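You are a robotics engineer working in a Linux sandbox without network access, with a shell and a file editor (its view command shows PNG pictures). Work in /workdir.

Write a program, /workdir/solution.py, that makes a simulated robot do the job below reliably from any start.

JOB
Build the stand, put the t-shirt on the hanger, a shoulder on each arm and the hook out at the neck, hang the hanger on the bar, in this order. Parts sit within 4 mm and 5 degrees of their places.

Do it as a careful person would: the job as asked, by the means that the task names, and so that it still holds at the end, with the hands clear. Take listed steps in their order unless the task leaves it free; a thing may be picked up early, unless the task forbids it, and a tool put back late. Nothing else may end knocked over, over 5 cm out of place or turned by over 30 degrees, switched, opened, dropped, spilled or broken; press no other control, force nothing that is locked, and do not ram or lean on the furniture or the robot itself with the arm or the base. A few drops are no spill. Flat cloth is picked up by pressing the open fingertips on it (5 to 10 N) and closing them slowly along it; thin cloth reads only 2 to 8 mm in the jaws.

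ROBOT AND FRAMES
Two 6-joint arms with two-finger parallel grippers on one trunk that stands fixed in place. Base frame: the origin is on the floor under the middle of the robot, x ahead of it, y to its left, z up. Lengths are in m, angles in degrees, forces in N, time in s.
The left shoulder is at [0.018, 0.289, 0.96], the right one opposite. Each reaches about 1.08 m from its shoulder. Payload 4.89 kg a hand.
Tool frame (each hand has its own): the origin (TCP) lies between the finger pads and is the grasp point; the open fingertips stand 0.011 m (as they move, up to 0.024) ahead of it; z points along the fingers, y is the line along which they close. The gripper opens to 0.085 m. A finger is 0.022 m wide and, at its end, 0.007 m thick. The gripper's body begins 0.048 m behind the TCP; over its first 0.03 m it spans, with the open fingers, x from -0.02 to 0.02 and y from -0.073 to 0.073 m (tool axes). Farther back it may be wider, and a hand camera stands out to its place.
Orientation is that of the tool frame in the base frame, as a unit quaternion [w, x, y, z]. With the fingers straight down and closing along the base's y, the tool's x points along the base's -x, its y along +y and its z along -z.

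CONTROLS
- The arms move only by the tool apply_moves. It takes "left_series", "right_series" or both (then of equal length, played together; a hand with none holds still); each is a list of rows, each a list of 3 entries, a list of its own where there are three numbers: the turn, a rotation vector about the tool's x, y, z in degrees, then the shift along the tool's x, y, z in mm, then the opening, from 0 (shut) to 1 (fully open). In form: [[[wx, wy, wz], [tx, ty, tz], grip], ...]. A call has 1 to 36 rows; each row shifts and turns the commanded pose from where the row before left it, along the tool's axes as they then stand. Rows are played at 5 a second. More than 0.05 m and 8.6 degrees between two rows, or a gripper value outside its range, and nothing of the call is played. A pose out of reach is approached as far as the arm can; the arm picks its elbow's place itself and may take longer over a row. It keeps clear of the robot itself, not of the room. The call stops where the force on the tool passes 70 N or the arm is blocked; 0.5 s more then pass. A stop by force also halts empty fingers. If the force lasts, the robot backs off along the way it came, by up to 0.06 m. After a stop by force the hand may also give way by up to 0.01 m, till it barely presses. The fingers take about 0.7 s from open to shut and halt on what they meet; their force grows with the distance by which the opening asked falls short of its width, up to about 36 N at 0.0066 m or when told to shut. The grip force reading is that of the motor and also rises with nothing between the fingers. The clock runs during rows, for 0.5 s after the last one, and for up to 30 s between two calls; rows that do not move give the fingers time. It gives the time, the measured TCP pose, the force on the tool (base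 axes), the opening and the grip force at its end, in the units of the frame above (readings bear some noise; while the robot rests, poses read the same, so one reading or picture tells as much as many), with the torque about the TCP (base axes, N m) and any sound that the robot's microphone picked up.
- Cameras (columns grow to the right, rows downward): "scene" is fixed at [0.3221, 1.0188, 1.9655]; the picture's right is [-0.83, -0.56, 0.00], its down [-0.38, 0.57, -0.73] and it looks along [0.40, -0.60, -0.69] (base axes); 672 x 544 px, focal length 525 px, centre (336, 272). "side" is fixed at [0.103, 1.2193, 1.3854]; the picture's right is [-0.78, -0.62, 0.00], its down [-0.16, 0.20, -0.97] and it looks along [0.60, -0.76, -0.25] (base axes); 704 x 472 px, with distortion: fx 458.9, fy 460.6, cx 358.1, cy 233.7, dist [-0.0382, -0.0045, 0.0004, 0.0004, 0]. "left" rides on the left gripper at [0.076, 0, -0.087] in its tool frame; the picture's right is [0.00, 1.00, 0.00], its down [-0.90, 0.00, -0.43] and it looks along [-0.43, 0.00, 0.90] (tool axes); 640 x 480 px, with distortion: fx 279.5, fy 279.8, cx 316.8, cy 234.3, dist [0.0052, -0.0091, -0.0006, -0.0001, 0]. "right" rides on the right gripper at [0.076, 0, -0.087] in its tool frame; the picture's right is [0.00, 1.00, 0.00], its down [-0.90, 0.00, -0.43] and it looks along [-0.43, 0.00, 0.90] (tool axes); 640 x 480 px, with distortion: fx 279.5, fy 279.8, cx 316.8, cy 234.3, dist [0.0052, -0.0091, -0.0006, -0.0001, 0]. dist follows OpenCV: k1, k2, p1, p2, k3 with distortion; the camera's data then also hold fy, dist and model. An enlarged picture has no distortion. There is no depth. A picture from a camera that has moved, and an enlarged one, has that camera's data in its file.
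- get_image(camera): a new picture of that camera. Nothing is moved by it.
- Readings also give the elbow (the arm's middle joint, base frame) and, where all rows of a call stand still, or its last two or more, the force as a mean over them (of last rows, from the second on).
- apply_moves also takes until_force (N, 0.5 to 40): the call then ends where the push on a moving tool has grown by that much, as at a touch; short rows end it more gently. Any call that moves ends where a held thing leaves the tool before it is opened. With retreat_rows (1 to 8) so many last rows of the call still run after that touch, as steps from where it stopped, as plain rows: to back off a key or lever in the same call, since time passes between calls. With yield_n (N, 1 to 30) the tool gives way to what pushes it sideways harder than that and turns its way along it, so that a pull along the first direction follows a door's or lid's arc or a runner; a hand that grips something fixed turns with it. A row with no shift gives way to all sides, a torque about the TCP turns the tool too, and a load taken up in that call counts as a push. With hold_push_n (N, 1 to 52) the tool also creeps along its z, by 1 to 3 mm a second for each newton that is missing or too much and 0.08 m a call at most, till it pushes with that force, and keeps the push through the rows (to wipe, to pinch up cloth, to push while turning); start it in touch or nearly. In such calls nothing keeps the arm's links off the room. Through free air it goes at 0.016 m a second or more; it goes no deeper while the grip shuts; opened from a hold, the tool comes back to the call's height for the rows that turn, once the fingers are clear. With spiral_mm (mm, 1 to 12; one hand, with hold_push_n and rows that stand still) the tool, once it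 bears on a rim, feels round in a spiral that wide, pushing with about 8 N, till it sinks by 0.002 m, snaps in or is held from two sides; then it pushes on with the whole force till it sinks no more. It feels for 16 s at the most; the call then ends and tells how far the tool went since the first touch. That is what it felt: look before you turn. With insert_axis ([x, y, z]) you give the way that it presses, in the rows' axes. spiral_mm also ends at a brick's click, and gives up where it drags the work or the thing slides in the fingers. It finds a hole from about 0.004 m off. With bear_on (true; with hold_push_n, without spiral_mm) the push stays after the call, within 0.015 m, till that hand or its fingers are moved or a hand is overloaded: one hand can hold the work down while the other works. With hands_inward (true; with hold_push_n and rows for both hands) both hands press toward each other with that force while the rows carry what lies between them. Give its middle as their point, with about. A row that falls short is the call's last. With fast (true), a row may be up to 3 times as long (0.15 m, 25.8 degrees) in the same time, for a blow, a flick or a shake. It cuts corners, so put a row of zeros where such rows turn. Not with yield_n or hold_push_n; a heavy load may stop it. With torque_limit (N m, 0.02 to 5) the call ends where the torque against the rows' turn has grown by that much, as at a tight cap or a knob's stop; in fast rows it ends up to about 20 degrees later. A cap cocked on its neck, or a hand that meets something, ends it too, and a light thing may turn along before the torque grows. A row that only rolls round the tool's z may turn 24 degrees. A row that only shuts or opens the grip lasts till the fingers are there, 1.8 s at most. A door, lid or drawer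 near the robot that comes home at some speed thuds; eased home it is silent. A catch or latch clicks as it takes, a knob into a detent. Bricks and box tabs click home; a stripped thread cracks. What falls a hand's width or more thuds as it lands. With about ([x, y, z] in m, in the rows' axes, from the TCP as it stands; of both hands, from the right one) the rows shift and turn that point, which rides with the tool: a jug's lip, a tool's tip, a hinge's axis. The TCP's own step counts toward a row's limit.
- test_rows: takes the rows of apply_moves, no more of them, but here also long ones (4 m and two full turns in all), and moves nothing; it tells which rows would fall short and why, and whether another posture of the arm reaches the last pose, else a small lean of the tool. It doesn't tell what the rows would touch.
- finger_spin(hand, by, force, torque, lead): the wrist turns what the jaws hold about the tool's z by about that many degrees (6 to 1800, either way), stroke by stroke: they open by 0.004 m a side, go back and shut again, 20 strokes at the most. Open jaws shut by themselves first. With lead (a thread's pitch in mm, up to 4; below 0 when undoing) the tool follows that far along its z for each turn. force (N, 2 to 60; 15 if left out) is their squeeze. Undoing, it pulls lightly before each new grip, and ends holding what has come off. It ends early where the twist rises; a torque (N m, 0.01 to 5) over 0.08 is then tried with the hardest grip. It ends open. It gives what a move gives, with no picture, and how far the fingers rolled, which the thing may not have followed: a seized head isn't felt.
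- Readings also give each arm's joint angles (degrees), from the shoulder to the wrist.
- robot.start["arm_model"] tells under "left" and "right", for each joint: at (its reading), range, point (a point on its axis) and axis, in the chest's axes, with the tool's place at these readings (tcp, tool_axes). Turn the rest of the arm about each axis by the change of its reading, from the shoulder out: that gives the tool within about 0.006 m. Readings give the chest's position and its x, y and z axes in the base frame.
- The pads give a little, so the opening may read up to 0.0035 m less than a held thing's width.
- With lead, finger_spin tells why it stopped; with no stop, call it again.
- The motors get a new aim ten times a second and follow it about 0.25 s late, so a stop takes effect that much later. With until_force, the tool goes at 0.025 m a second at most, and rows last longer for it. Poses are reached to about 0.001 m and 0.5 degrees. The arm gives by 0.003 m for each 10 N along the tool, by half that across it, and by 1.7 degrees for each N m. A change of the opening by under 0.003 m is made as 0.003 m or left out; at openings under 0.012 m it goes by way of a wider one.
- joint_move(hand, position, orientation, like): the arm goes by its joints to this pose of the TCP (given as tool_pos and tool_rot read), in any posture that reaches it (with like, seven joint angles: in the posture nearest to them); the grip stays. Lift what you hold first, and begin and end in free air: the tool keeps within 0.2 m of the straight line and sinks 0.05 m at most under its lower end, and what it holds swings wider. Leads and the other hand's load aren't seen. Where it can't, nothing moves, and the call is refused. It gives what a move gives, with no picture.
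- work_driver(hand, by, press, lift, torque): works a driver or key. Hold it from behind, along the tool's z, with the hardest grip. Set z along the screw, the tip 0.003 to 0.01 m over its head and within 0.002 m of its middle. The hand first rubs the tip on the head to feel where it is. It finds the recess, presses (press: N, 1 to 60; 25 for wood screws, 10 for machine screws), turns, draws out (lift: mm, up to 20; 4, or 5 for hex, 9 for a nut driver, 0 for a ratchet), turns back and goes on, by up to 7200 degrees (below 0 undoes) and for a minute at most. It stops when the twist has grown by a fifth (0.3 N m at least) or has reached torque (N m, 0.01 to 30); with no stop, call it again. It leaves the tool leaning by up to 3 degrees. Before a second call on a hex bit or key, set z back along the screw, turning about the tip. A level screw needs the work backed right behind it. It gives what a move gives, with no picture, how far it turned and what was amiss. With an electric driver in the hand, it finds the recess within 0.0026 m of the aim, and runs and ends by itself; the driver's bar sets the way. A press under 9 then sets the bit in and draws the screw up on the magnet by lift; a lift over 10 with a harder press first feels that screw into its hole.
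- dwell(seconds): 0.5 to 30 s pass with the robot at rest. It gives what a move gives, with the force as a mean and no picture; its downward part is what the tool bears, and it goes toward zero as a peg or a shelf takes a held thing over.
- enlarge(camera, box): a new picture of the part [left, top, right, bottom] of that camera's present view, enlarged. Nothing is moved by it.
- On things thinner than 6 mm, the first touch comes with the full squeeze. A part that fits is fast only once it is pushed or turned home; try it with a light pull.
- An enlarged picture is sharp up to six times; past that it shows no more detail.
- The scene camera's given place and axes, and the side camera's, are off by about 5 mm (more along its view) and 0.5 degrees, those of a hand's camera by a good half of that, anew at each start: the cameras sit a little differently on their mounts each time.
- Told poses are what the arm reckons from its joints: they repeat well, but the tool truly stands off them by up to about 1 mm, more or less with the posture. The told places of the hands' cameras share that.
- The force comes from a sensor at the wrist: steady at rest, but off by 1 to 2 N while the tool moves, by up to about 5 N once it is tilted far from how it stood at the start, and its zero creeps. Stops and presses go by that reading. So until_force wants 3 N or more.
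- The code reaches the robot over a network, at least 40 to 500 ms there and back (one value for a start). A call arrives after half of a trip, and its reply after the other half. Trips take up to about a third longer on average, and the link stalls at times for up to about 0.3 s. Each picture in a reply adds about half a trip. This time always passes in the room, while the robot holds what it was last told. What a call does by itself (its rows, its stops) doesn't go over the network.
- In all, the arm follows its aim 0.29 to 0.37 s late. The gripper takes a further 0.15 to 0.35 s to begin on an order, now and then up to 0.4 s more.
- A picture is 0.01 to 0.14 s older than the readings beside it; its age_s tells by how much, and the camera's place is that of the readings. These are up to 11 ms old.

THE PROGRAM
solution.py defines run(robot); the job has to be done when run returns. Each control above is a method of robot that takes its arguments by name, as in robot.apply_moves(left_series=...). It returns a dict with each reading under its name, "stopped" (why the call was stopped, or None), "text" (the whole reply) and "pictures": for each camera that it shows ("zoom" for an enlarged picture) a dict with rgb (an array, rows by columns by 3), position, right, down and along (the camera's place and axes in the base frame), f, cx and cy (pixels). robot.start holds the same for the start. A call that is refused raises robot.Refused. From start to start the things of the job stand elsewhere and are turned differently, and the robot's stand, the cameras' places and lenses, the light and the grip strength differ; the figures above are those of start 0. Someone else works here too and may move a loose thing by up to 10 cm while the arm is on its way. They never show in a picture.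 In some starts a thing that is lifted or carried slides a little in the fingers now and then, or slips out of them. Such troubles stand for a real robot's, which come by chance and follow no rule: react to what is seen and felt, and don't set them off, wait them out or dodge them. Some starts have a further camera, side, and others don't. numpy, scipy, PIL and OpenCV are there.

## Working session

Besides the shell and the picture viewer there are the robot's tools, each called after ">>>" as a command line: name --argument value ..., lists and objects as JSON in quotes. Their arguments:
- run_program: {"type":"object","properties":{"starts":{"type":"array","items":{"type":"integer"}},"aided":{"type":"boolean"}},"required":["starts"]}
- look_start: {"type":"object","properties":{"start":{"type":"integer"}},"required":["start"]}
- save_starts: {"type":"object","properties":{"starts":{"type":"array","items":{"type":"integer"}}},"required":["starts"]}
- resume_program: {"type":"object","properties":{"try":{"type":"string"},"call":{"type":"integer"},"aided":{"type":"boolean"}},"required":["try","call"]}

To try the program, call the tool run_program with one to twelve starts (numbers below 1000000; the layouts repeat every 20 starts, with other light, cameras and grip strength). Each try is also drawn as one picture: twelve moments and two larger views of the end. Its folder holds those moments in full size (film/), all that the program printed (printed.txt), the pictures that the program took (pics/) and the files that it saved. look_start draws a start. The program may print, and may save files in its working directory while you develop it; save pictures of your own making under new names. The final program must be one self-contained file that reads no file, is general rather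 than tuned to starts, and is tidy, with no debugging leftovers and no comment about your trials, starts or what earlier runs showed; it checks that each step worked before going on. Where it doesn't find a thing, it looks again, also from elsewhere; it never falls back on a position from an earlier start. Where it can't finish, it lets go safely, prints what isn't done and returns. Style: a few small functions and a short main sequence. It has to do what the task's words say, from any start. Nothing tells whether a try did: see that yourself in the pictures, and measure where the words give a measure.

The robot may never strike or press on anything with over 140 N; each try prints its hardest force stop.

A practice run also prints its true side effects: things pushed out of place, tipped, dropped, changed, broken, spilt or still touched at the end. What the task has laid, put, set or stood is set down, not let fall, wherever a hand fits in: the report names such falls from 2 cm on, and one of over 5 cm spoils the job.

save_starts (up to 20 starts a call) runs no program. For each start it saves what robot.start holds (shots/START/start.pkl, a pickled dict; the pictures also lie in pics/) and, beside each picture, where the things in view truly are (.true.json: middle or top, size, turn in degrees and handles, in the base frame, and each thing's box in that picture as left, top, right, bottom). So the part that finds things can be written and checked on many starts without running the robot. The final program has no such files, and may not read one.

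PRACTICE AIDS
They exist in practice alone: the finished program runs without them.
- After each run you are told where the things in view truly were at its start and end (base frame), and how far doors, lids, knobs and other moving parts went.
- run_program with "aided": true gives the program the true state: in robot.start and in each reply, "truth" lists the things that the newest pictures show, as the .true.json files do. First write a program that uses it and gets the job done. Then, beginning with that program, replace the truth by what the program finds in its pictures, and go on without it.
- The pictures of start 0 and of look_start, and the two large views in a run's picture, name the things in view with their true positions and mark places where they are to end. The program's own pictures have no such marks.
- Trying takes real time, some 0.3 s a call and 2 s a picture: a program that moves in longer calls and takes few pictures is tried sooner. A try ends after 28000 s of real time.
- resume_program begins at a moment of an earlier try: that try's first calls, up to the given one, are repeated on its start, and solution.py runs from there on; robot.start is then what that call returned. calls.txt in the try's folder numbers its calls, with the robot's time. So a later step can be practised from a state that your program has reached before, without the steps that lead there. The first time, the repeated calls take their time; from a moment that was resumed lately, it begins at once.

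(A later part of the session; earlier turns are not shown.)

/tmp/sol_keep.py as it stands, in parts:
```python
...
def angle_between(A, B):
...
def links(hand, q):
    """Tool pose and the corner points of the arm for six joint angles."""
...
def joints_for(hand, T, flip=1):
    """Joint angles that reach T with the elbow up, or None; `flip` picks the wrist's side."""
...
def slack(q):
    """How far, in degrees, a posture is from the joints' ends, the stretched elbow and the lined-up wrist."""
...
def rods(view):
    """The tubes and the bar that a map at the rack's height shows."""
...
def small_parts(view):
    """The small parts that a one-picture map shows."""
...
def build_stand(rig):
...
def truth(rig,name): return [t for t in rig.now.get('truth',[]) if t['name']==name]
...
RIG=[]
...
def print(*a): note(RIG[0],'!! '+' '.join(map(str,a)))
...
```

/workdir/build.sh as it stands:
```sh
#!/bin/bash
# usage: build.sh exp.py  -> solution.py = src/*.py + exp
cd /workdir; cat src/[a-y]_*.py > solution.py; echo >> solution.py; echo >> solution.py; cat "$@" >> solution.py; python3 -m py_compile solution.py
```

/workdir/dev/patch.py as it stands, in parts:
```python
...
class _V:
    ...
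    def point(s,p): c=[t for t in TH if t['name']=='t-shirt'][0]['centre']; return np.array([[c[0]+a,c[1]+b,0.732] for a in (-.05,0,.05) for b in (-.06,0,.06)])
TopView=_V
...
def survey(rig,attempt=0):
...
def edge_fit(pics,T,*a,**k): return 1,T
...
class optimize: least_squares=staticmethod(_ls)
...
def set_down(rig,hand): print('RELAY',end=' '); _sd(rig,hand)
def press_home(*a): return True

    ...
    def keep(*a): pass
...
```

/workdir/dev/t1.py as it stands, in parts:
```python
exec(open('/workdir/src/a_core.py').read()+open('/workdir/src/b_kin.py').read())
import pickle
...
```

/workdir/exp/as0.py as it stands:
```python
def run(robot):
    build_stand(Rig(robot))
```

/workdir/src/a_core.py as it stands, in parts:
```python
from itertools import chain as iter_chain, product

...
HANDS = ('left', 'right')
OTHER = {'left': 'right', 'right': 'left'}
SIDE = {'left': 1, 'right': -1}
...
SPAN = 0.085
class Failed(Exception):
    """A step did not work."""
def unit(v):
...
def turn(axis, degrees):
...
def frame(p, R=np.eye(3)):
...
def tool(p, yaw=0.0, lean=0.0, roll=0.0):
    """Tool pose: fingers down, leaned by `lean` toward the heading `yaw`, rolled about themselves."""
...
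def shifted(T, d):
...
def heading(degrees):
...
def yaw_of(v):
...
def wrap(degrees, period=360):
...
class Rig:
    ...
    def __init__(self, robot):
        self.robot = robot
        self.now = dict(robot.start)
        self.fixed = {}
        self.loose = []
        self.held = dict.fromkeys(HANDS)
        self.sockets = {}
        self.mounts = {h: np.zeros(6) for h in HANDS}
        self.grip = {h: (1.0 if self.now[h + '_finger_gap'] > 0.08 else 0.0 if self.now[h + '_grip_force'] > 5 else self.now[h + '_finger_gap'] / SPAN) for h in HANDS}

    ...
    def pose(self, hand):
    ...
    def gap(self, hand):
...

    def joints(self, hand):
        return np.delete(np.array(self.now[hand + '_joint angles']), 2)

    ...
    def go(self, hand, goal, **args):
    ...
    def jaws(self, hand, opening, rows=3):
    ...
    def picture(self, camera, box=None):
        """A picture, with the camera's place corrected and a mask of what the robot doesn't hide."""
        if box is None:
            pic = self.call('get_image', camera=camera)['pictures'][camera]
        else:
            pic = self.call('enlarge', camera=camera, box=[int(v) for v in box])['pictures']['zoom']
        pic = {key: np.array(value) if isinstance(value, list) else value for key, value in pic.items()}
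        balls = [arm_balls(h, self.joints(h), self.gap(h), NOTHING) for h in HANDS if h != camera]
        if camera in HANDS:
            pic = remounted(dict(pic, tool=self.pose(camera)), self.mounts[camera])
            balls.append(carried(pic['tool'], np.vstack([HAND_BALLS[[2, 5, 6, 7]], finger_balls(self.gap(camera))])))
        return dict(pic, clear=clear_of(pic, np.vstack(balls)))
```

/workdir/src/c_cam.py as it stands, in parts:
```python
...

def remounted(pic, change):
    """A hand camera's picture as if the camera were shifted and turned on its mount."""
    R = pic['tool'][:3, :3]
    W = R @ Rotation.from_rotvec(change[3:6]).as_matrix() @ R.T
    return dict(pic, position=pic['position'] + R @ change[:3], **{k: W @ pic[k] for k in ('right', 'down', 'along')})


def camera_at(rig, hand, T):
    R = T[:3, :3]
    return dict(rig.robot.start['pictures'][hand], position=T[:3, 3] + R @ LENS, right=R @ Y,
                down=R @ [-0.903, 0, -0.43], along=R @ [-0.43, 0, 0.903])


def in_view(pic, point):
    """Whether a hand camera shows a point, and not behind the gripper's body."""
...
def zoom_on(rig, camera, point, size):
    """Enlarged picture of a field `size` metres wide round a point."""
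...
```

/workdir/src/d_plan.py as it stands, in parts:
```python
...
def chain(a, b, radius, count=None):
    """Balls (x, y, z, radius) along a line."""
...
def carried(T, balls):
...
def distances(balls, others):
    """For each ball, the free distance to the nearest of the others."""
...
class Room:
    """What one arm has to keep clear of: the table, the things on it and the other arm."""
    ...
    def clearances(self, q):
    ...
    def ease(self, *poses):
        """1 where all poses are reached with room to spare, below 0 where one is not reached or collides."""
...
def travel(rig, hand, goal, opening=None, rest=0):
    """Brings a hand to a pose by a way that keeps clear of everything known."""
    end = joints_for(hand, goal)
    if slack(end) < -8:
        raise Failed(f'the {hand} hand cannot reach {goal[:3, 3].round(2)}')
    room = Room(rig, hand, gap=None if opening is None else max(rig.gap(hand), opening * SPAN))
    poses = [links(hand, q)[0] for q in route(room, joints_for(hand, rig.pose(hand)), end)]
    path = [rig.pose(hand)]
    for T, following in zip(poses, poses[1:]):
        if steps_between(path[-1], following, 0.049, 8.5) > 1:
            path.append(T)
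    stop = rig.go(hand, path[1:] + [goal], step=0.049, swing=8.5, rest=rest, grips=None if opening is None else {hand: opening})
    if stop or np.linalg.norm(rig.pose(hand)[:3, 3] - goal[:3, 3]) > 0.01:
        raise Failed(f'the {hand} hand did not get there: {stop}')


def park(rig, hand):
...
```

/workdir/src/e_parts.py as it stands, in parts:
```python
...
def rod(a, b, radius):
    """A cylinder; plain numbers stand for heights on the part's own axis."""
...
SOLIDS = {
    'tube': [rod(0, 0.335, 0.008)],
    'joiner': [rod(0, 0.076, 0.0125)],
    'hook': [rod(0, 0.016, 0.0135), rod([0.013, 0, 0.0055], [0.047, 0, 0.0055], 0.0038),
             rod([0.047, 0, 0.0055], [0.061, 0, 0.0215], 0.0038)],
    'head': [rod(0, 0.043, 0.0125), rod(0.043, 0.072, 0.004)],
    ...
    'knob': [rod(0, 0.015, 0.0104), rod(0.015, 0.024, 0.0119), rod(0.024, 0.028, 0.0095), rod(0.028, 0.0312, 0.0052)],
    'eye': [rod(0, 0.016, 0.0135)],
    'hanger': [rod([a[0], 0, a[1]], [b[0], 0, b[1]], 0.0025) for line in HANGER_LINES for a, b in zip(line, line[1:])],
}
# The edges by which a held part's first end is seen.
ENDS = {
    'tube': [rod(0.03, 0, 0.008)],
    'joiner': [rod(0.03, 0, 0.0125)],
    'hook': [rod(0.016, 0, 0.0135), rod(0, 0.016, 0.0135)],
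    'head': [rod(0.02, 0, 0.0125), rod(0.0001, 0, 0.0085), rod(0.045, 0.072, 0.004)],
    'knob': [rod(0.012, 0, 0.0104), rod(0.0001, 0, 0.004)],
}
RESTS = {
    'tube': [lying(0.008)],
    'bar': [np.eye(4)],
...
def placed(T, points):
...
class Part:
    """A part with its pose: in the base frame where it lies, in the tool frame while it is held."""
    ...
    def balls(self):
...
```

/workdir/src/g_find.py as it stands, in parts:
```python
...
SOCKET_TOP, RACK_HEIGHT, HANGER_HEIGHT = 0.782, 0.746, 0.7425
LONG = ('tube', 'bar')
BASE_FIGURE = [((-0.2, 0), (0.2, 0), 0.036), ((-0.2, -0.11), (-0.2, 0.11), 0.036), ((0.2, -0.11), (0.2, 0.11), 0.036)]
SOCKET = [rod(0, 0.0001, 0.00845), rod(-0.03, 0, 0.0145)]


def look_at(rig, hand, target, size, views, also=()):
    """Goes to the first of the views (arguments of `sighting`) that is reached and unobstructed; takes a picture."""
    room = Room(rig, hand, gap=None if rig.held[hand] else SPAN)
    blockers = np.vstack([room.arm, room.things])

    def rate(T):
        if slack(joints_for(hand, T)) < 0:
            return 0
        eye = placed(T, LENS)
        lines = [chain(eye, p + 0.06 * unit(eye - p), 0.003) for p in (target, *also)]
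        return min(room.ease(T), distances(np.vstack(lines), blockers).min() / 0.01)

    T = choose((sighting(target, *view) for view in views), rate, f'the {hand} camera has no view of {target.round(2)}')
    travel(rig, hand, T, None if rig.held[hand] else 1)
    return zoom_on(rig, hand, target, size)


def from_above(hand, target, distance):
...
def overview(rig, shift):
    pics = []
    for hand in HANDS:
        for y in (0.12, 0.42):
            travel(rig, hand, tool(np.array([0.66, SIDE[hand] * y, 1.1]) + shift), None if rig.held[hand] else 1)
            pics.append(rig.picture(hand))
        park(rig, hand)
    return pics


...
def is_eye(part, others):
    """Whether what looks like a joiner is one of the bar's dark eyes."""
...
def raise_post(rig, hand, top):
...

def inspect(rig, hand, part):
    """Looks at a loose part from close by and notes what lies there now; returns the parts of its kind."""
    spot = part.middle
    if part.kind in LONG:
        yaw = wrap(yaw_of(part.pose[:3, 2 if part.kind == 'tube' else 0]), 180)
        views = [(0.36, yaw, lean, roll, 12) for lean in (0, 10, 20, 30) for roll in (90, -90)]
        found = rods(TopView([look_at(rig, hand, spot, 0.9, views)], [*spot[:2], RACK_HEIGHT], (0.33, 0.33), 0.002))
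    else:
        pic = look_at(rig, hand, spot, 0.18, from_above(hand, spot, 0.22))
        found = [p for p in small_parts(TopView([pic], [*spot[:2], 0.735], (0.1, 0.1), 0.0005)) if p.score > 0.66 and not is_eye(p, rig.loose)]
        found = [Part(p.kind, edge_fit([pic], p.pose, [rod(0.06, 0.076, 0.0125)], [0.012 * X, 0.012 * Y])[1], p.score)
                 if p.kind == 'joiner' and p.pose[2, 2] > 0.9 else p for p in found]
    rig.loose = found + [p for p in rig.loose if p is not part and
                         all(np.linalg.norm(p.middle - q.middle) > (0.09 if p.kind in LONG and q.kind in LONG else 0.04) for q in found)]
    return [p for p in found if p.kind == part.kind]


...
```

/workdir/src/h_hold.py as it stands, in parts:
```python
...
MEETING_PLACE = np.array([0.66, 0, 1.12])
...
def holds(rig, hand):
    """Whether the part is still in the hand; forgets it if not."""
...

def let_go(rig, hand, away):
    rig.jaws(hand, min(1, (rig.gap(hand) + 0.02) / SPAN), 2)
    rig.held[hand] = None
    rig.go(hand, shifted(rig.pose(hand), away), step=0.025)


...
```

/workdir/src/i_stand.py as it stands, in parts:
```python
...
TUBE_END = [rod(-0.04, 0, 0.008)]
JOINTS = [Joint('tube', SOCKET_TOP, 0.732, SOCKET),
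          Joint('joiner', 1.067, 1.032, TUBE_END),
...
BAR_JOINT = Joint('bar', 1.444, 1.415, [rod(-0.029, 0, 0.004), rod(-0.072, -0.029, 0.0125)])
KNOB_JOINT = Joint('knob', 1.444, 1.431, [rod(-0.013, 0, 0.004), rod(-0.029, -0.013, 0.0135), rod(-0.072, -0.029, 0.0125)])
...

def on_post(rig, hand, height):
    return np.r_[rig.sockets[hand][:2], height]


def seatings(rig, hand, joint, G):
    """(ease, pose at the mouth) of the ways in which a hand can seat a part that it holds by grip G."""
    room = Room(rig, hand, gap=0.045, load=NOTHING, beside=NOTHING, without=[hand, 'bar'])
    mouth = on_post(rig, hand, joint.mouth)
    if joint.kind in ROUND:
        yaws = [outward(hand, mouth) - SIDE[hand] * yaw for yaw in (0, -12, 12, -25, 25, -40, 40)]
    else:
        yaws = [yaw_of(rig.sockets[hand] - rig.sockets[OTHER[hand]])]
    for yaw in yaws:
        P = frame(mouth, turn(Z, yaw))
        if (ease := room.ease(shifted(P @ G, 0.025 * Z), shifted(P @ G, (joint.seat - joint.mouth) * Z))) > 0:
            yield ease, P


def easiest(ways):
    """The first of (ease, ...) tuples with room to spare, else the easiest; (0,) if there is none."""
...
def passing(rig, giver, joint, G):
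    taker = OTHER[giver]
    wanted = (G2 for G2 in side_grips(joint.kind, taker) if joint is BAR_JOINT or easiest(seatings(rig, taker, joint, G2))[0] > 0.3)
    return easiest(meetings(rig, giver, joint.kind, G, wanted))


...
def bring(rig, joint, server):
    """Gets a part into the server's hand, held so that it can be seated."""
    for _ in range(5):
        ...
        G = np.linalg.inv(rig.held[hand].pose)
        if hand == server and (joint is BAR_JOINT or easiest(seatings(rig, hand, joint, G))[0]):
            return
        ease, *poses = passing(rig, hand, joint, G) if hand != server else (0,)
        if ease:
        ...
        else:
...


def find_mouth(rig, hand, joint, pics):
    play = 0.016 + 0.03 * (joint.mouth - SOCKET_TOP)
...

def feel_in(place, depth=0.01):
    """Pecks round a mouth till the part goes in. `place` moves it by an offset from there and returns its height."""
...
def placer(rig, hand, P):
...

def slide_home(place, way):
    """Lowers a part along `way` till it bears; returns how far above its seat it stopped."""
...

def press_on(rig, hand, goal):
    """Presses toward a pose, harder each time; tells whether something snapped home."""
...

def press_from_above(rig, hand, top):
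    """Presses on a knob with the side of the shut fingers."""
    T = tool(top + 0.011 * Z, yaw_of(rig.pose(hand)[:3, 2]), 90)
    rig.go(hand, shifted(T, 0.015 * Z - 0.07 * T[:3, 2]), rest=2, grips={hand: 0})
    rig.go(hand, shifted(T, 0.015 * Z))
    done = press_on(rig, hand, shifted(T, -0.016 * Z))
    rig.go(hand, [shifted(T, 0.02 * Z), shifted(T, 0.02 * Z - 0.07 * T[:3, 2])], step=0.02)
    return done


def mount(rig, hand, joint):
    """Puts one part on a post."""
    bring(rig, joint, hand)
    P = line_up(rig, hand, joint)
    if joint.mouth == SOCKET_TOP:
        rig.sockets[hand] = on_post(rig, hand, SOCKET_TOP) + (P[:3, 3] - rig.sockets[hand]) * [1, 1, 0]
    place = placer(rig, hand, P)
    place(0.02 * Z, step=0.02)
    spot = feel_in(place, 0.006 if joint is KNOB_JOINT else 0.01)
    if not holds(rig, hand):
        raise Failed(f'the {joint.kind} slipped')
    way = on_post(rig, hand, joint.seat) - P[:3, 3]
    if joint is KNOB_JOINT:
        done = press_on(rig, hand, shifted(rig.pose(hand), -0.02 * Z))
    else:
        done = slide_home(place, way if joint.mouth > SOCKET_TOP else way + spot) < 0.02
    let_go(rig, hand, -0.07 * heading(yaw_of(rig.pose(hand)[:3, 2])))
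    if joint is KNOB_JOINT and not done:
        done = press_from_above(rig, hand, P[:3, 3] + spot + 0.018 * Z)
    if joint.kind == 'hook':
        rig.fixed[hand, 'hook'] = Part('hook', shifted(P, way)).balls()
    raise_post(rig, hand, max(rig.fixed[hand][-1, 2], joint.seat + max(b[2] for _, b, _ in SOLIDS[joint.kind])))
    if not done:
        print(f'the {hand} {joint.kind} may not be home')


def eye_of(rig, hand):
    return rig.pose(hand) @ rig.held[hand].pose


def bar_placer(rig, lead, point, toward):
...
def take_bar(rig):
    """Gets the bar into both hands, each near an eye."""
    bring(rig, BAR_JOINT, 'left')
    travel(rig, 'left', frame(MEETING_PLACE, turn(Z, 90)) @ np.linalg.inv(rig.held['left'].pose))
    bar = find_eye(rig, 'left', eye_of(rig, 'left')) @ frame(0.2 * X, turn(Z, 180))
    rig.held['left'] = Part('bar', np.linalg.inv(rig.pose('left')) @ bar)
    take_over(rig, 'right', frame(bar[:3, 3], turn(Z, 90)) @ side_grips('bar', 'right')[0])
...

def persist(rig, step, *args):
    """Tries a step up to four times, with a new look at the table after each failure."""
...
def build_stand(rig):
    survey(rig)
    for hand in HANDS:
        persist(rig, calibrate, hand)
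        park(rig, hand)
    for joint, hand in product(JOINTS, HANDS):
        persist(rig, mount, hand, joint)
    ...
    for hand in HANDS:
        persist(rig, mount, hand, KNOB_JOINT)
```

```bash
cd /workdir
cp -r src /workdir/dev/src_022 && python3 - <<'E'
import re
def sub(f,a,b,n=1):
    s=open(f).read(); assert s.count(a)>=1,(f,a); open(f,'w').write(s.replace(a,b) if n==0 else s.replace(a,b,n))
def cut(f,start,end,new):
    s=open(f).read(); i=s.index(start); j=s.index(end,i) if end else len(s); open(f,'w').write(s[:i]+new+s[j:])
A='src/a_core.py'
sub(A,"np.zeros(6) for h","np.zeros(3) for h")
sub(A,"""            pic = remounted(dict(pic, tool=self.pose(camera)), self.mounts[camera])
            balls.append(carried(pic['tool'], np""","""            pic['position'] = pic['position'] + self.pose(camera)[:3, :3] @ self.mounts[camera]
            balls.append(carried(self.pose(camera), np""")
sub(A,"""    def joints(self, hand):""","""    def torque(self, hand):
        return np.array(self.now[hand + '_torque'])

    def joints(self, hand):""")
cut('src/c_cam.py','def remounted','def camera_at','')
sub('src/d_plan.py',"""    if slack(end) < -8:
        raise Failed(f'the {hand} hand cannot reach {goal[:3, 3].round(2)}')
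    room = Room(rig, hand, gap=None if opening is None else max(rig.gap(hand), opening * SPAN))
""","""    room = Room(rig, hand, gap=None if opening is None else max(rig.gap(hand), opening * SPAN))
    if slack(end) < -8 or room.clearances(end)[:3].min() < -0.03:
        raise Failed(f'the {hand} hand cannot reach {goal[:3, 3].round(2)}')
""")
E_='src/e_parts.py'
cut(E_,"ENDS = {","RESTS = {","""ENDS = {
    'tube': [rod(0.045, 0, 0.008)],
    'joiner': [rod(0.035, 0, 0.0125)],
    'hook': [rod(0.016, 0, 0.0135), rod(0, 0.016, 0.0135)],
    'head': [rod(0.042, 0, 0.0125), rod(0.0001, 0, 0.0085)],
    'bar': [rod(0.016, 0, 0.0135), rod(0, 0.016, 0.0135)],
    'knob': [rod(0.008, 0, 0.0104), rod(0.0001, 0, 0.004)],
}
""")
sub(E_,"""    'eye': [rod(0, 0.016, 0.0135)],
""","")
G='src/g_find.py'
sub(G,"""SOCKET = [rod(0, 0.0001, 0.00845), rod(-0.03, 0, 0.0145)]
""","""PAD_EDGE = np.array([(-10.5, 42.6, -25), (-10.5, 42.6, 9.5), (10.5, 42.6, 9.5), (10.5, 50, 9.5), (10.5, 50, -28), (10.5, 42.6, -28)]) / 1000
OPEN_PADS = [rod(a, b, 0) for line in (PAD_EDGE, PAD_EDGE * [1, -1, 1]) for a, b in zip(line, line[1:])]
""")
sub(G,"def look_at(rig, hand, target, size, views, also=()):","def look_at(rig, hand, target, size, views):")
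sub(G,"""        lines = [chain(eye, p + 0.06 * unit(eye - p), 0.003) for p in (target, *also)]
        return min(room.ease(T), distances(np.vstack(lines), blockers).min() / 0.01)
""","""        return min(room.ease(T), distances(chain(eye, target + 0.06 * unit(eye - target), 0.003), blockers).min() / 0.01)
""")
sub(G,"""    for hand in HANDS:
        for y in (0.12, 0.42):""","""    park(rig, 'right')
    for hand in HANDS:
        for y in (0.12, 0.42):""")
cut(G,"def inspect(",None,'''def parts_round(rig, pic, spot, reach):
    view = TopView([pic], [*spot[:2], 0.735], (reach, reach), reach / 200)
    return [Part(p.kind, edge_fit([pic], p.pose, [rod(0.06, 0.076, 0.0125)], [0.012 * X, 0.012 * Y])[1], p.score)
            if p.kind == 'joiner' and p.pose[2, 2] > 0.9 else p
            for p in small_parts(view) if p.score > 0.66 and not is_eye(p, rig.loose)]


def inspect(rig, hand, part):
    """Looks at a loose part from close by and notes what lies there now; returns the parts of its kind."""
    spot = part.middle
    if part.kind in LONG:
        yaw = wrap(yaw_of(part.pose[:3, 2 if part.kind == 'tube' else 0]), 180)
        views = [(0.36, yaw, lean, roll, 12) for lean in (0, 10, 20, 30) for roll in (90, -90)]
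        found = rods(TopView([look_at(rig, hand, spot, 0.9, views)], [*spot[:2], RACK_HEIGHT], (0.33, 0.33), 0.002))
    else:
        found = parts_round(rig, look_at(rig, hand, spot, 0.18, from_above(hand, spot, 0.22)), spot, 0.1)
        if all(p.kind != part.kind for p in found):
            found = parts_round(rig, rig.picture(hand), spot, 0.18)
    rig.loose = found + [p for p in rig.loose if p is not part and
                         all(np.linalg.norm(p.middle - q.middle) > (0.09 if p.kind in LONG and q.kind in LONG else 0.04) for q in found)]
    return [p for p in found if p.kind == part.kind]


def calibrate(rig, hand):
    """Finds how the hand's camera sits on its mount, from where it sees the open fingertips."""
    rig.jaws(hand, 1, 1)
    T = rig.pose(hand)
    _, seen = edge_fit([zoom_on(rig, hand, T[:3, 3], 0.16)], T, OPEN_PADS, 0.011 * T[:3, :3].T, trust=0)
    rig.mounts[hand] += (T - seen)[:3, 3] @ T[:3, :3]


def crossing(pics, points):
    """The point nearest to the lines of sight from each picture's camera through its point."""
    across = [np.eye(3) - np.outer(d, d) for d in (unit(p - pic['position']) for pic, p in zip(pics, points))]
    return np.linalg.solve(sum(across), sum(a @ p for a, p in zip(across, points)))


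def locate(pics, T, solids, play, name):
    """Fits a round thing, within +-play of T, in each picture by itself; returns the pose on which they agree."""
    fits = [edge_fit([pic], T, solids, np.diag(play), [5 * unit(T[:3, 3] - pic['position'])], trust=0.02) for pic in pics]
    foot, top = (crossing(pics, [placed(P, height * Z) for _, P in fits]) for height in (0, 0.05))
    for pic, (score, P) in zip(pics, fits):
        if score < 0.25 or np.linalg.norm(np.cross(foot - P[:3, 3], unit(foot - pic['position']))) > 0.004:
            raise Failed(f'the {name} is not seen where it should be')
    return frame(foot, Rotation.align_vectors([top - foot], [T[:3, 2]])[0].as_matrix() @ T[:3, :3])
''')
S='src/i_stand.py'
sub(S,"0.732, SOCKET),","0.732, [rod(0, 0.0001, 0.00845), rod(-0.03, 0, 0.0143)]),")
cut(S,"PECKS = ","\n\n\ndef on_post","""HOVER = 0.022
PECKS = [0 * X] + [0.0018 * heading(a) for a in (0, 180, 90, 270)]""")
cut(S,"def find_mouth(","def feel_in(",'''def two_views(rig, hand, point):
    """Pictures of a point from two sides: by the other hand's camera, and by this hand's if it shows the point."""
    other, own = OTHER[hand], camera_at(rig, hand, rig.pose(hand))
    pics = [zoom_on(rig, hand, point, 0.15)] if in_view(own, point - 0.02 * Z) and in_view(own, point + 0.02 * Z) else []
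    while len(pics) < 2:
        apart = {yaw: min([70] + [abs(yaw - yaw_of(point - pic['position'])) for pic in pics]) for yaw in np.arange(-70, 31, 10) * SIDE[other]}
        yaws = sorted((yaw for yaw in apart if apart[yaw] > 35), key=lambda yaw: -apart[yaw])
        views = [(distance, yaw, lean, -SIDE[other] * roll, off)
                 for yaw, lean, distance, roll, off in product(yaws, (102, 80, 65, 52), (0.3, 0.4), (0, -45, -90), (25, 12))]
        pics.append(look_at(rig, other, point, 0.17, views))
    return pics


def compare(rig, hand, post, joint, end, play=0.014):
    """The poses of a post's mouth and of the held part's end above it. Both come from the same pictures, whose errors cancel."""
    mouth, lean = on_post(rig, post, joint.mouth), 0.012 + 0.05 * (joint.mouth - SOCKET_TOP)
    pics = two_views(rig, hand, mouth + HOVER / 2 * Z)
    return (locate(pics, frame(mouth), joint.shape, [lean, lean, 0.003], f'top of the {post} post')[:3, 3],
            locate(pics, end, ENDS[joint.kind], [play, 0.014, 0.012], joint.kind))


def forward(T):
    return heading(yaw_of(T[:3, 2]))


@contextmanager
def hovering(rig, hand, P):
    """Brings the held part from the front to just above the pose P, and draws the hand back afterwards."""
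    T = shifted(P, HOVER * Z) @ np.linalg.inv(rig.held[hand].pose)
    park(rig, OTHER[hand])
    travel(rig, hand, shifted(T, -0.07 * forward(T)))
    try:
        if not holds(rig, hand) or rig.go(hand, T, step=0.02):
            raise Failed('the part slipped')
        yield
    finally:
        rig.go(hand, shifted(rig.pose(hand), -0.07 * forward(T)), step=0.025)


''')
cut(S,"def slide_home(","def press_on(",'''def slide_home(rig, hand, place, way):
    """Lowers a part along `way` till it bears on its seat, and opens the jaws."""
    for force in (6, 14):
        place(way + 0.006 * Z, step=0.004, options=dict(until_force=force))
        above = place(way - 0.012 * Z, step=0.0012, options=dict(until_force=force)) - way[2]
        if above < 0.005 or not holds(rig, hand):
            break
    if holds(rig, hand) and not -0.01 < above < 0.02:
        place(HOVER * Z, step=0.01)
        raise Failed(f'the {rig.held[hand].kind} finds no seat')
    let_go(rig, hand)


''')
cut(S,"def press_from_above(","def persist(",'''def press_from_above(rig, hand, top):
    """Presses on a knob with the side of the shut fingers."""
    T = tool(top + 0.011 * Z, yaw_of(rig.pose(hand)[:3, 2]), 90)
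    rig.go(hand, shifted(T, 0.015 * Z - 0.07 * T[:3, 2]), rest=2, grips={hand: 0})
    rig.go(hand, shifted(T, 0.015 * Z))
    done = press_on(rig, hand, shifted(T, -0.016 * Z))
    rig.go(hand, [shifted(T, 0.02 * Z), shifted(T, 0.02 * Z - 0.07 * T[:3, 2])], step=0.02)
    return done


def enter(rig, hand, joint, P):
    """Starts the hovering part in its mouth; returns its pose there."""
    mouth, end = compare(rig, hand, hand, joint, held_pose(rig, hand))
    park(rig, OTHER[hand])
    rig.held[hand] = Part(joint.kind, np.linalg.inv(rig.pose(hand)) @ end)
    P = frame(mouth, P[:3, :3])
    placer(rig, hand, P)(HOVER * Z, step=0.02)
    return shifted(P, feel_in(placer(rig, hand, P), 0.006 if joint is KNOB_JOINT else 0.01))


def mount(rig, hand, joint):
    """Puts one part on a post."""
    P = bring(rig, joint, hand)
    with hovering(rig, hand, P):
        P = enter(rig, hand, joint, P)
        if joint.mouth == SOCKET_TOP:
            rig.sockets[hand] = np.r_[P[:2, 3], SOCKET_TOP]
        way = on_post(rig, hand, P[2, 3] + joint.seat - joint.mouth) - P[:3, 3]
        slide_home(rig, hand, placer(rig, hand, P), way)
    if joint.kind == 'hook':
        rig.fixed[hand, 'hook'] = Part('hook', shifted(P, way)).balls()
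    raise_post(rig, hand, max(rig.fixed[hand][-1, 2], joint.seat + max(b[2] for _, b, _ in SOLIDS[joint.kind])))


def mount_knob(rig, hand):
    P = bring(rig, KNOB_JOINT, hand)
    with hovering(rig, hand, P):
        P = enter(rig, hand, KNOB_JOINT, P)
        done = press_on(rig, hand, shifted(rig.pose(hand), -0.02 * Z))
        let_go(rig, hand)
    if not done and not press_from_above(rig, hand, P[:3, 3] + 0.018 * Z):
        print(f'the {hand} knob did not click')
    raise_post(rig, hand, KNOB_JOINT.seat + 0.031)


def bar_between(left, right, up=Z):
    """The pose of the bar whose eyes are in line with two points, with the left eye's foot on the first."""
    along = unit(left - right)
    across = unit(np.cross(up, along))
    return frame(left - 0.2 * along, np.column_stack([along, across, np.cross(along, across)]))


def measure_bar(rig):
    """Finds where along it the left hand holds the bar, and how its eyes are rolled."""
    travel(rig, 'left', frame(MEETING_PLACE + 0.15 * Z, turn(Z, 90)) @ np.linalg.inv(rig.held['left'].pose))
    eye = held_pose(rig, 'left') @ frame(0.2 * X)
    pic = zoom_on(rig, 'left', placed(eye, 0.008 * Z), 0.11)
    for play in (0.025, 0.002):
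        _, eye = edge_fit([pic], eye, ENDS['bar'], np.diag([play, 0.005, 0.002]) @ eye[:3, :3].T, [14 * eye[:3, 0]])
    rig.held['left'] = Part('bar', np.linalg.inv(rig.pose('left')) @ eye @ frame(-0.2 * X))


def far_eye_placer(rig, near, far):
    """As `placer`, for the bar's right eye over the pin `far`, while its left eye rides on the other pin at `near`."""
    G, free = np.linalg.inv(rig.held['left'].pose), rig.torque('left')

    def place(offset, **how):
        left, right = near + min(offset[2] + 0.01, 0) * Z, far + offset
        rig.go('left', bar_between(right + 0.4 * unit(left - right), right) @ G, **how)
        borne = (free - rig.torque('left')) @ unit(np.cross(left - right, Z))
        return offset[2] + max(borne, 0) * BAR_GIVE

    return place


def mount_bar(rig):
    """Puts the bar's left eye on its pin, then the right one, and lowers the bar."""
    bring(rig, BAR_JOINT, 'left')
    measure_bar(rig)
    with hovering(rig, 'left', bar_between(on_post(rig, 'left', BAR_JOINT.mouth), on_post(rig, 'right', BAR_JOINT.mouth + 0.008))):
        bar = held_pose(rig, 'left')
        (near, left), (far, right) = (compare(rig, 'left', post, BAR_JOINT, bar @ frame(0.2 * SIDE[post] * X), 0.03) for post in HANDS)
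        rig.held['left'] = Part('bar', np.linalg.inv(rig.pose('left')) @ bar_between(left[:3, 3], right[:3, 3], left[:3, 2] + right[:3, 2]))
        place = placer(rig, 'left', bar_between(near, far + 0.016 * Z))
        place(HOVER * Z, step=0.02, swing=1.5)
        near = near + feel_in(place) - 0.01 * Z
        try:
            lower = far_eye_placer(rig, near, far)
            slide_home(rig, 'left', lower, feel_in(lower, 0.007) + (BAR_JOINT.seat - BAR_JOINT.mouth) * Z)
        except Failed:
            place(HOVER * Z, step=0.01, swing=1.5)
            raise
    rig.fixed['bar'] = chain(*(on_post(rig, h, BAR_HEIGHT) for h in HANDS), 0.02)


''')
sub(S,"HOVER = 0.022\n","HOVER, BAR_HEIGHT = 0.022, 1.423\nBAR_GIVE = 0.016  # how far the held bar's far eye rises for each N m at the wrist\n")
sub(S,'''    """Gets a part into the server's hand, held so that it can be seated."""''','''    """Gets a part into the server's hand, held so that it can be seated; returns its pose at the mouth."""''')
sub(S,"""        if hand == server and (joint is BAR_JOINT or easiest(seatings(rig, hand, joint, G))[0]):
            return
""","""        ease, *poses = easiest(seatings(rig, hand, joint, G))
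        if hand == server and ease:
            return poses[0]
""")
sub(S,"if joint is BAR_JOINT or easiest(","if easiest(")
sub(S,"""        P = frame(mouth, turn(Z, yaw))
""","""        P = frame(mouth - (0.2 * heading(yaw) if joint is BAR_JOINT else 0), turn(Z, yaw))
""")
sub(S,"""    bring(rig, BAR_JOINT, 'left')
    measure_bar(rig)
    with hovering(rig, 'left', bar_between(on_post(rig, 'left', BAR_JOINT.mouth), on_post(rig, 'right', BAR_JOINT.mouth + 0.008))):
""","""    P = bring(rig, BAR_JOINT, 'left')
    measure_bar(rig)
    with hovering(rig, 'left', P @ frame(0.004 * Z, turn(Y, 1.2))):
""")
sub(S,"""    survey(rig)
    for hand in HANDS:
        persist(rig, calibrate, hand)
        park(rig, hand)
""","""    for hand in HANDS:
        calibrate(rig, hand)
    survey(rig)
""")
sub(S,"persist(rig, mount, hand, KNOB_JOINT)","persist(rig, mount_knob, hand)")
sub(A,"from itertools","from contextlib import contextmanager\nfrom itertools")
H='src/h_hold.py'
sub(H,"""def let_go(rig, hand, away):
    rig.jaws(hand, min(1, (rig.gap(hand) + 0.02) / SPAN), 2)
    rig.held[hand] = None
    rig.go(hand, shifted(rig.pose(hand), away), step=0.025)
""","""def held_pose(rig, hand):
    return rig.pose(hand) @ rig.held[hand].pose


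def let_go(rig, hand, away=None):
    rig.jaws(hand, min(1, (rig.gap(hand) + 0.02) / SPAN), 2)
    rig.held[hand] = None
    if away is not None:
        rig.go(hand, shifted(rig.pose(hand), away), step=0.025)
""")
E
cat dev/patch.py | head -3; grep -n "spokes\|on_level\|rays(" src/*.py | cut -c1-120
```

```text
NAMES={'joiner':'tube joiner','hook':'side hook','head':'post head','knob':'end knob','tube':'steel tube','bar':'top bar','eye':'top bar','hanger':'hanger'}
def true_parts(th):
    out=[]
src/c_cam.py:30:def rays(pic, pixels):
src/c_cam.py:37:def on_level(pic, pixels, z):
src/c_cam.py:38:    d = rays(pic, pixels)
src/c_cam.py:75:            rim = project(pic, ball[:3] + (ball[3] + 0.003) * spokes(towards, 12))
src/e_parts.py:57:def spokes(axis, count):
src/f_see.py:110:    rings = [np.vstack([end + r * spokes(b - a, 14) for end in (a, b)]) for a, b, r in solids]
src/f_see.py:162:        out = spokes(axis, 36)
```

```bash
cd /workdir && cat > dev/ed.py <<'E'
def sub(f,a,b,n=1):
    f='/workdir/'+f; s=open(f).read(); assert s.count(a)>=1,(f,a); open(f,'w').write(s.replace(a,b) if n==0 else s.replace(a,b,n))
def cut(f,start,end,new):
    f='/workdir/'+f; s=open(f).read(); i=s.index(start); j=s.index(end,i) if end else len(s); open(f,'w').write(s[:i]+new+s[j:])
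A,B,C,D,E_,F,G,H,S,J=['src/'+n+'.py' for n in 'a_core b_kin c_cam d_plan e_parts f_see g_find h_hold i_stand j_shirt'.split()]
E
python3 - <<'E'
exec(open('/workdir/dev/ed.py').read())
sub(S,"right) @ G, **how)","right) @ G, swing=0.3, **how)")
sub(S,"return offset[2] + max(borne, 0) * BAR_GIVE","return placed(rig.pose('left') @ np.linalg.inv(G), -0.2 * X)[2] - far[2] + max(borne, 0) * BAR_GIVE")
sub(S,"BAR_GIVE = 0.016  # how far the held bar's far eye rises for each N m at the wrist","BAR_GIVE = 0.008  # how far the bar's far eye gives in the grip for each N m")
sub(S,"key=lambda yaw: -apart[yaw])","key=lambda yaw: (-apart[yaw], abs(abs(yaw) - 60)))")
E
cat > exp/as2.py <<'E'
NAMES={'joiner':'tube joiner','hook':'side hook','head':'post head','knob':'end knob','tube':'steel tube','bar':'top bar','hanger':'hanger'}
MID={'joiner':[0,0,.038],'hook':[.025,0,.0115],'head':[0,0,.036],'knob':[0,0,.016],'tube':[0,0,.1675],'bar':[0,0,.008],'hanger':[0,0,-.024]}
import pickle
COUNT=[0]; RIG=[]; FITS=[]
def mm(v,d=0): return ','.join(f'{x:.{d}f}' for x in np.ravel(v)*1000)
def nearest(rig,kind,T):
    c=placed(T,MID[kind]); ts=truth(rig,NAMES[kind])
    if not ts: return 'unseen'
    t=min(ts,key=lambda t:np.linalg.norm(c-t['centre'])); return f"[{mm(c-t['centre'])}] y{t['yaw']:.0f} t{t['tilt']}"
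_ef=edge_fit
def edge_fit(pics,T,solids,shifts,turns=(),trust=0.01):
    s,R=_ef(pics,T,solids,shifts,turns,trust); rig=RIG[0]; COUNT[0]+=1
    if 'DRY' not in globals(): pickle.dump(dict(pics=[{**{k:v for k,v in p.items() if k not in('rgb','clear')},'png':cv2.imencode('.jpg',p['rgb'],[1,96])[1]} for p in pics],T=T,solids=solids,shifts=shifts,turns=turns,R=R,score=s,truth=rig.now.get('truth'),
            tools=[rig.pose(h) for h in HANDS],held={h:p and (p.kind,p.pose) for h,p in rig.held.items()}),open(f'fit{COUNT[0]:03d}.pkl','wb'))
    FITS.append(f'#{COUNT[0]}:{s:.2f}')
    return s,R
_note=note
def note(rig,m): _note(rig,m+' '+' '.join(FITS)); FITS.clear()
_cp=compare
def compare(rig,hand,post,joint,end,play=0.014):
    m,e=_cp(rig,hand,post,joint,end,play); note(rig,f'  mouth [{mm(m-on_post(rig,post,joint.mouth),1)}] end [{mm((e-end)[:3,3],1)}] {angle_between(e,end):.1f}deg'); return m,e
_in=inspect
def inspect(rig,hand,part):
    r=_in(rig,hand,part)
    if not any(np.linalg.norm(p.middle-part.middle)<0.025 for p in r):
        note(rig,f'  not at its place: {part.kind} {nearest(rig,part.kind,part.pose)} found {len(r)}'); keep(rig,f"miss{rig.now['clock']:.0f}",zoom_on(rig,hand,part.middle,0.9 if part.kind in LONG else 0.18))
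    return r
_pk=pick
def pick(rig,hand,part,P,G):
    m=f'pick {hand} {part.kind} {part.score:.2f} err {nearest(rig,part.kind,part.pose)}'
    try: _pk(rig,hand,part,P,G)
    finally: note(rig,m+f' gap {rig.gap(hand)}')
_fi=feel_in
def feel_in(place,depth=0.01):
    rig=RIG[0]; hs=[]; t0=rig.torque('left')
    def pl(o,**how):
        h=place(o,**how)
        if 'options' in how: hs.append(h)
        return h
    try: return _fi(pl,depth)
    finally: note(rig,f"  pecks {mm(hs,1)}"+(f" dT {rig.torque('left')-t0}" if depth==0.007 else ''))
_lg=let_go
def let_go(rig,hand,away=None):
    if rig.held[hand] and away is None: FITS.append(f"home z {held_pose(rig,hand)[2,3]:.4f} F {rig.force(hand)}")
    _lg(rig,hand,away)
_po=press_on
def press_on(rig,hand,goal):
    z=rig.pose(hand)[2,3]; f=rig.force(hand); r=_po(rig,hand,goal); note(rig,f"  press {r} went {(z-rig.pose(hand)[2,3])*1000:.1f} F {rig.force(hand)-f}"); return r
_mo=mount
def mount(rig,hand,joint):
    _mo(rig,hand,joint)
    if 'truth' in rig.now: rig.picture('scene')
    note(rig,f'== {hand} {joint.kind} '+nearest(rig,joint.kind,frame(on_post(rig,hand,joint.seat),turn(Z,90*SIDE[hand]))))
_ca=calibrate
def calibrate(rig,hand): _ca(rig,hand); note(rig,f"cal {mm(rig.mounts[hand],1)}")
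_tr=travel
def travel(rig,hand,goal,opening=None,rest=0):
    try: _tr(rig,hand,goal,opening,rest)
    except Failed:
        note(rig,f"travel {hand} to {goal[:3,3]} {joints_for(hand,goal)} at {rig.joints(hand)}: {rig.now.get('text','')[:300]!r}"); raise
def print(*a): note(RIG[0],'!! '+' '.join(map(str,a)))
_Rig=Rig
class Rig(_Rig):
    def __init__(s,robot): _Rig.__init__(s,robot); RIG[:]=[s]
    def call(s,name,**a):
        r=_Rig.call(s,name,**a)
        if r.get('stopped') and 'until_force' not in a or 'heard' in r.get('text',''): note(s,f"   stop {str(r.get('stopped'))[:110]} {[l for l in r['text'].splitlines() if 'heard' in l]}")
        return r
def assembly_test(rig):
    try: build_stand(rig)
    except Failed as e: print('GAVE UP',e)
    for h in HANDS: park(rig,h)
    rig.picture('scene'); note(rig,'end '+' '.join(f"{t['name'].split()[-1]}[{mm(t['centre'])}]y{t['yaw']:.0f}t{t['tilt']}" for t in rig.now.get('truth',[]) if t['centre'][2]>1.1 or t['name']=='rail base'))
def run(robot): assembly_test(Rig(robot))
E
python3 - <<'E'
exec(open('/workdir/dev/ed.py').read())
sub('dev/patch.py',"def press_home(*a): return True","""def press_on(*a): return True
DRY=1
def slide_home(rig,hand,place,way): place(way); let_go(rig,hand)
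_tv=two_views
def two_views(rig,hand,point):
    r=_tv(rig,hand,point); print('v'+'/'.join(f"{yaw_of(point-p['position']):.0f}^{np.degrees(np.arcsin(unit(p['position']-point)[2])):.0f}" for p in r),end=' '); return r
def zoom_on(rig,camera,point,size): return camera_at(rig,camera,rig.pose(camera))
""")
E
./build.sh exp/as0.py && python3 dev/fake.py 0 1 6 19 2>&1 | cut -c1-900
```

```text
0 ok 676.5 calls 261 cpu 7 tuL167/60 v60^10/0^10 tuR127/60 v-60^10/0^10 joL60/40 v-9^37/70^-12 joR60/40 v22^37/-60^-12 tuR127/60 tuL187/60 v60^-12/0^-12 tuR127/60 v-60^-12/10^-12 hoR27/20 hoL6/90 v20^9/70^-12 hoL27/20 hoR5/90 v-30^9/-70^-12 heR49/15 heL15/90 v-9^-29/70^-12 heL49/15 heR15/90 v22^-29/-60^-12 baR12/0 baL8/90 v-27^10/70^-12 v60^-12/-20^-12 knL16/90 v-9^-26/70^10 knR16/90 v22^-26/-60^-12 
1 ok 681.5 calls 269 cpu 8 tuR127/60 tuL187/60 v60^10/-20^10 tuR127/60 v-60^10/-20^10 joL60/40 v-28^37/60^-12 joR60/40 v2^37/-70^-12 tuR127/60 tuL187/60 v60^-12/-20^-12 tuR127/60 v-60^-12/-10^-12 hoR27/20 hoL5/90 v25^9/70^-12 hoL25/0 hoR6/90 v-25^9/-70^-12 heR49/15 heL15/90 v-28^-29/60^-12 heL49/15 heR15/90 v2^-29/-70^-12 baR12/0 baL8/90 v-22^10/70^-12 v60^10/-30^-12 knL16/90 v-28^-26/60^-12 knR16/90 v2^-26/-70^10 
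6 tuR127/60 tuL187/60 the right arm has no free way; trying again
the right arm has no free way; trying again
the right arm has no free way; trying again
the right arm has no free way; trying again

run:1399 > build_stand:1327 > persist:1319 > persist:1315 > mount:1238 > enter:1226 > compare:1148 > two_views:45 > two_views:1141 > look_at:753 > travel:439 > route:430 Failed('the right arm has no free way')
19  hoR6/90 v-26^9/-70^-12 heR49/15 heL15/90 v-18^-29/60^-12 heL49/15 heR15/90 v10^-29/-60^-12 baR12/0 RELAY baL25/0 RELAY baL25/0 RELAY baL24/0 RELAY baL24/0 RELAY the left hand gets no good hold of the bar; trying again
baL24/0 RELAY baL24/0 RELAY baL24/0 RELAY baL24/0 RELAY baL24/0 RELAY the left hand gets no good hold of the bar; trying again
baL24/0 RELAY baL24/0 RELAY baL24/0 RELAY baL25/0 RELAY baL24/0 RELAY the left hand gets no good hold of the bar; trying again
baL24/0 RELAY baL24/0 RELAY baL25/0 RELAY baL24/0 RELAY baL24/0 RELAY the left hand gets no good hold of the bar; trying again

run:1399 > build_stand:1328 > persist:1319 > persist:1315 > mount_bar:1291 > bring:1129 Failed('the left hand gets no good hold of the bar')
```

```bash
cd /workdir && cat > /tmp/x.py <<'E'
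_ro=route
def route(room,a,b):
    try: return _ro(room,a,b)
    except Failed:
        sys.stderr.write(f"{a.round()} {b.round()} {links(room.hand,b)[0][:3,3]} {room.clearances(a).min(1)} {room.clearances(b).min(1)}\n"); raise SystemExit
_se=seatings
def seatings(rig,hand,joint,G):
    r=list(_se(rig,hand,joint,G))
    if joint is BAR_JOINT and hand=='left' and G[0,3]>0.15:
        yaw=yaw_of(rig.sockets[hand] - rig.sockets[OTHER[hand]]); P=frame(on_post(rig,hand,1.47)-0.2*heading(yaw),turn(Z,yaw))
        sys.stderr.write(f"{r} {(P@G)[:3,3]} {joints_for(hand,P@G)}\n"); raise SystemExit
    return r
import sys
E
./build.sh exp/as0.py /tmp/x.py && for n in 6 19; do python3 dev/fake.py $n 2>&1 | cut -c1-400; done
```

```text
[  7.  55.  80. 175.  49. -37.] [ 52.  67.  52. 156. 152.  50.] [0.662 0.229 0.9  ] [0.094 0.035 0.154 0.361] [0.109 0.119 0.008 0.158]
[] [0.938 0.099 1.478] [ 15.606  53.792  11.001 154.793 104.606 -90.   ]
```

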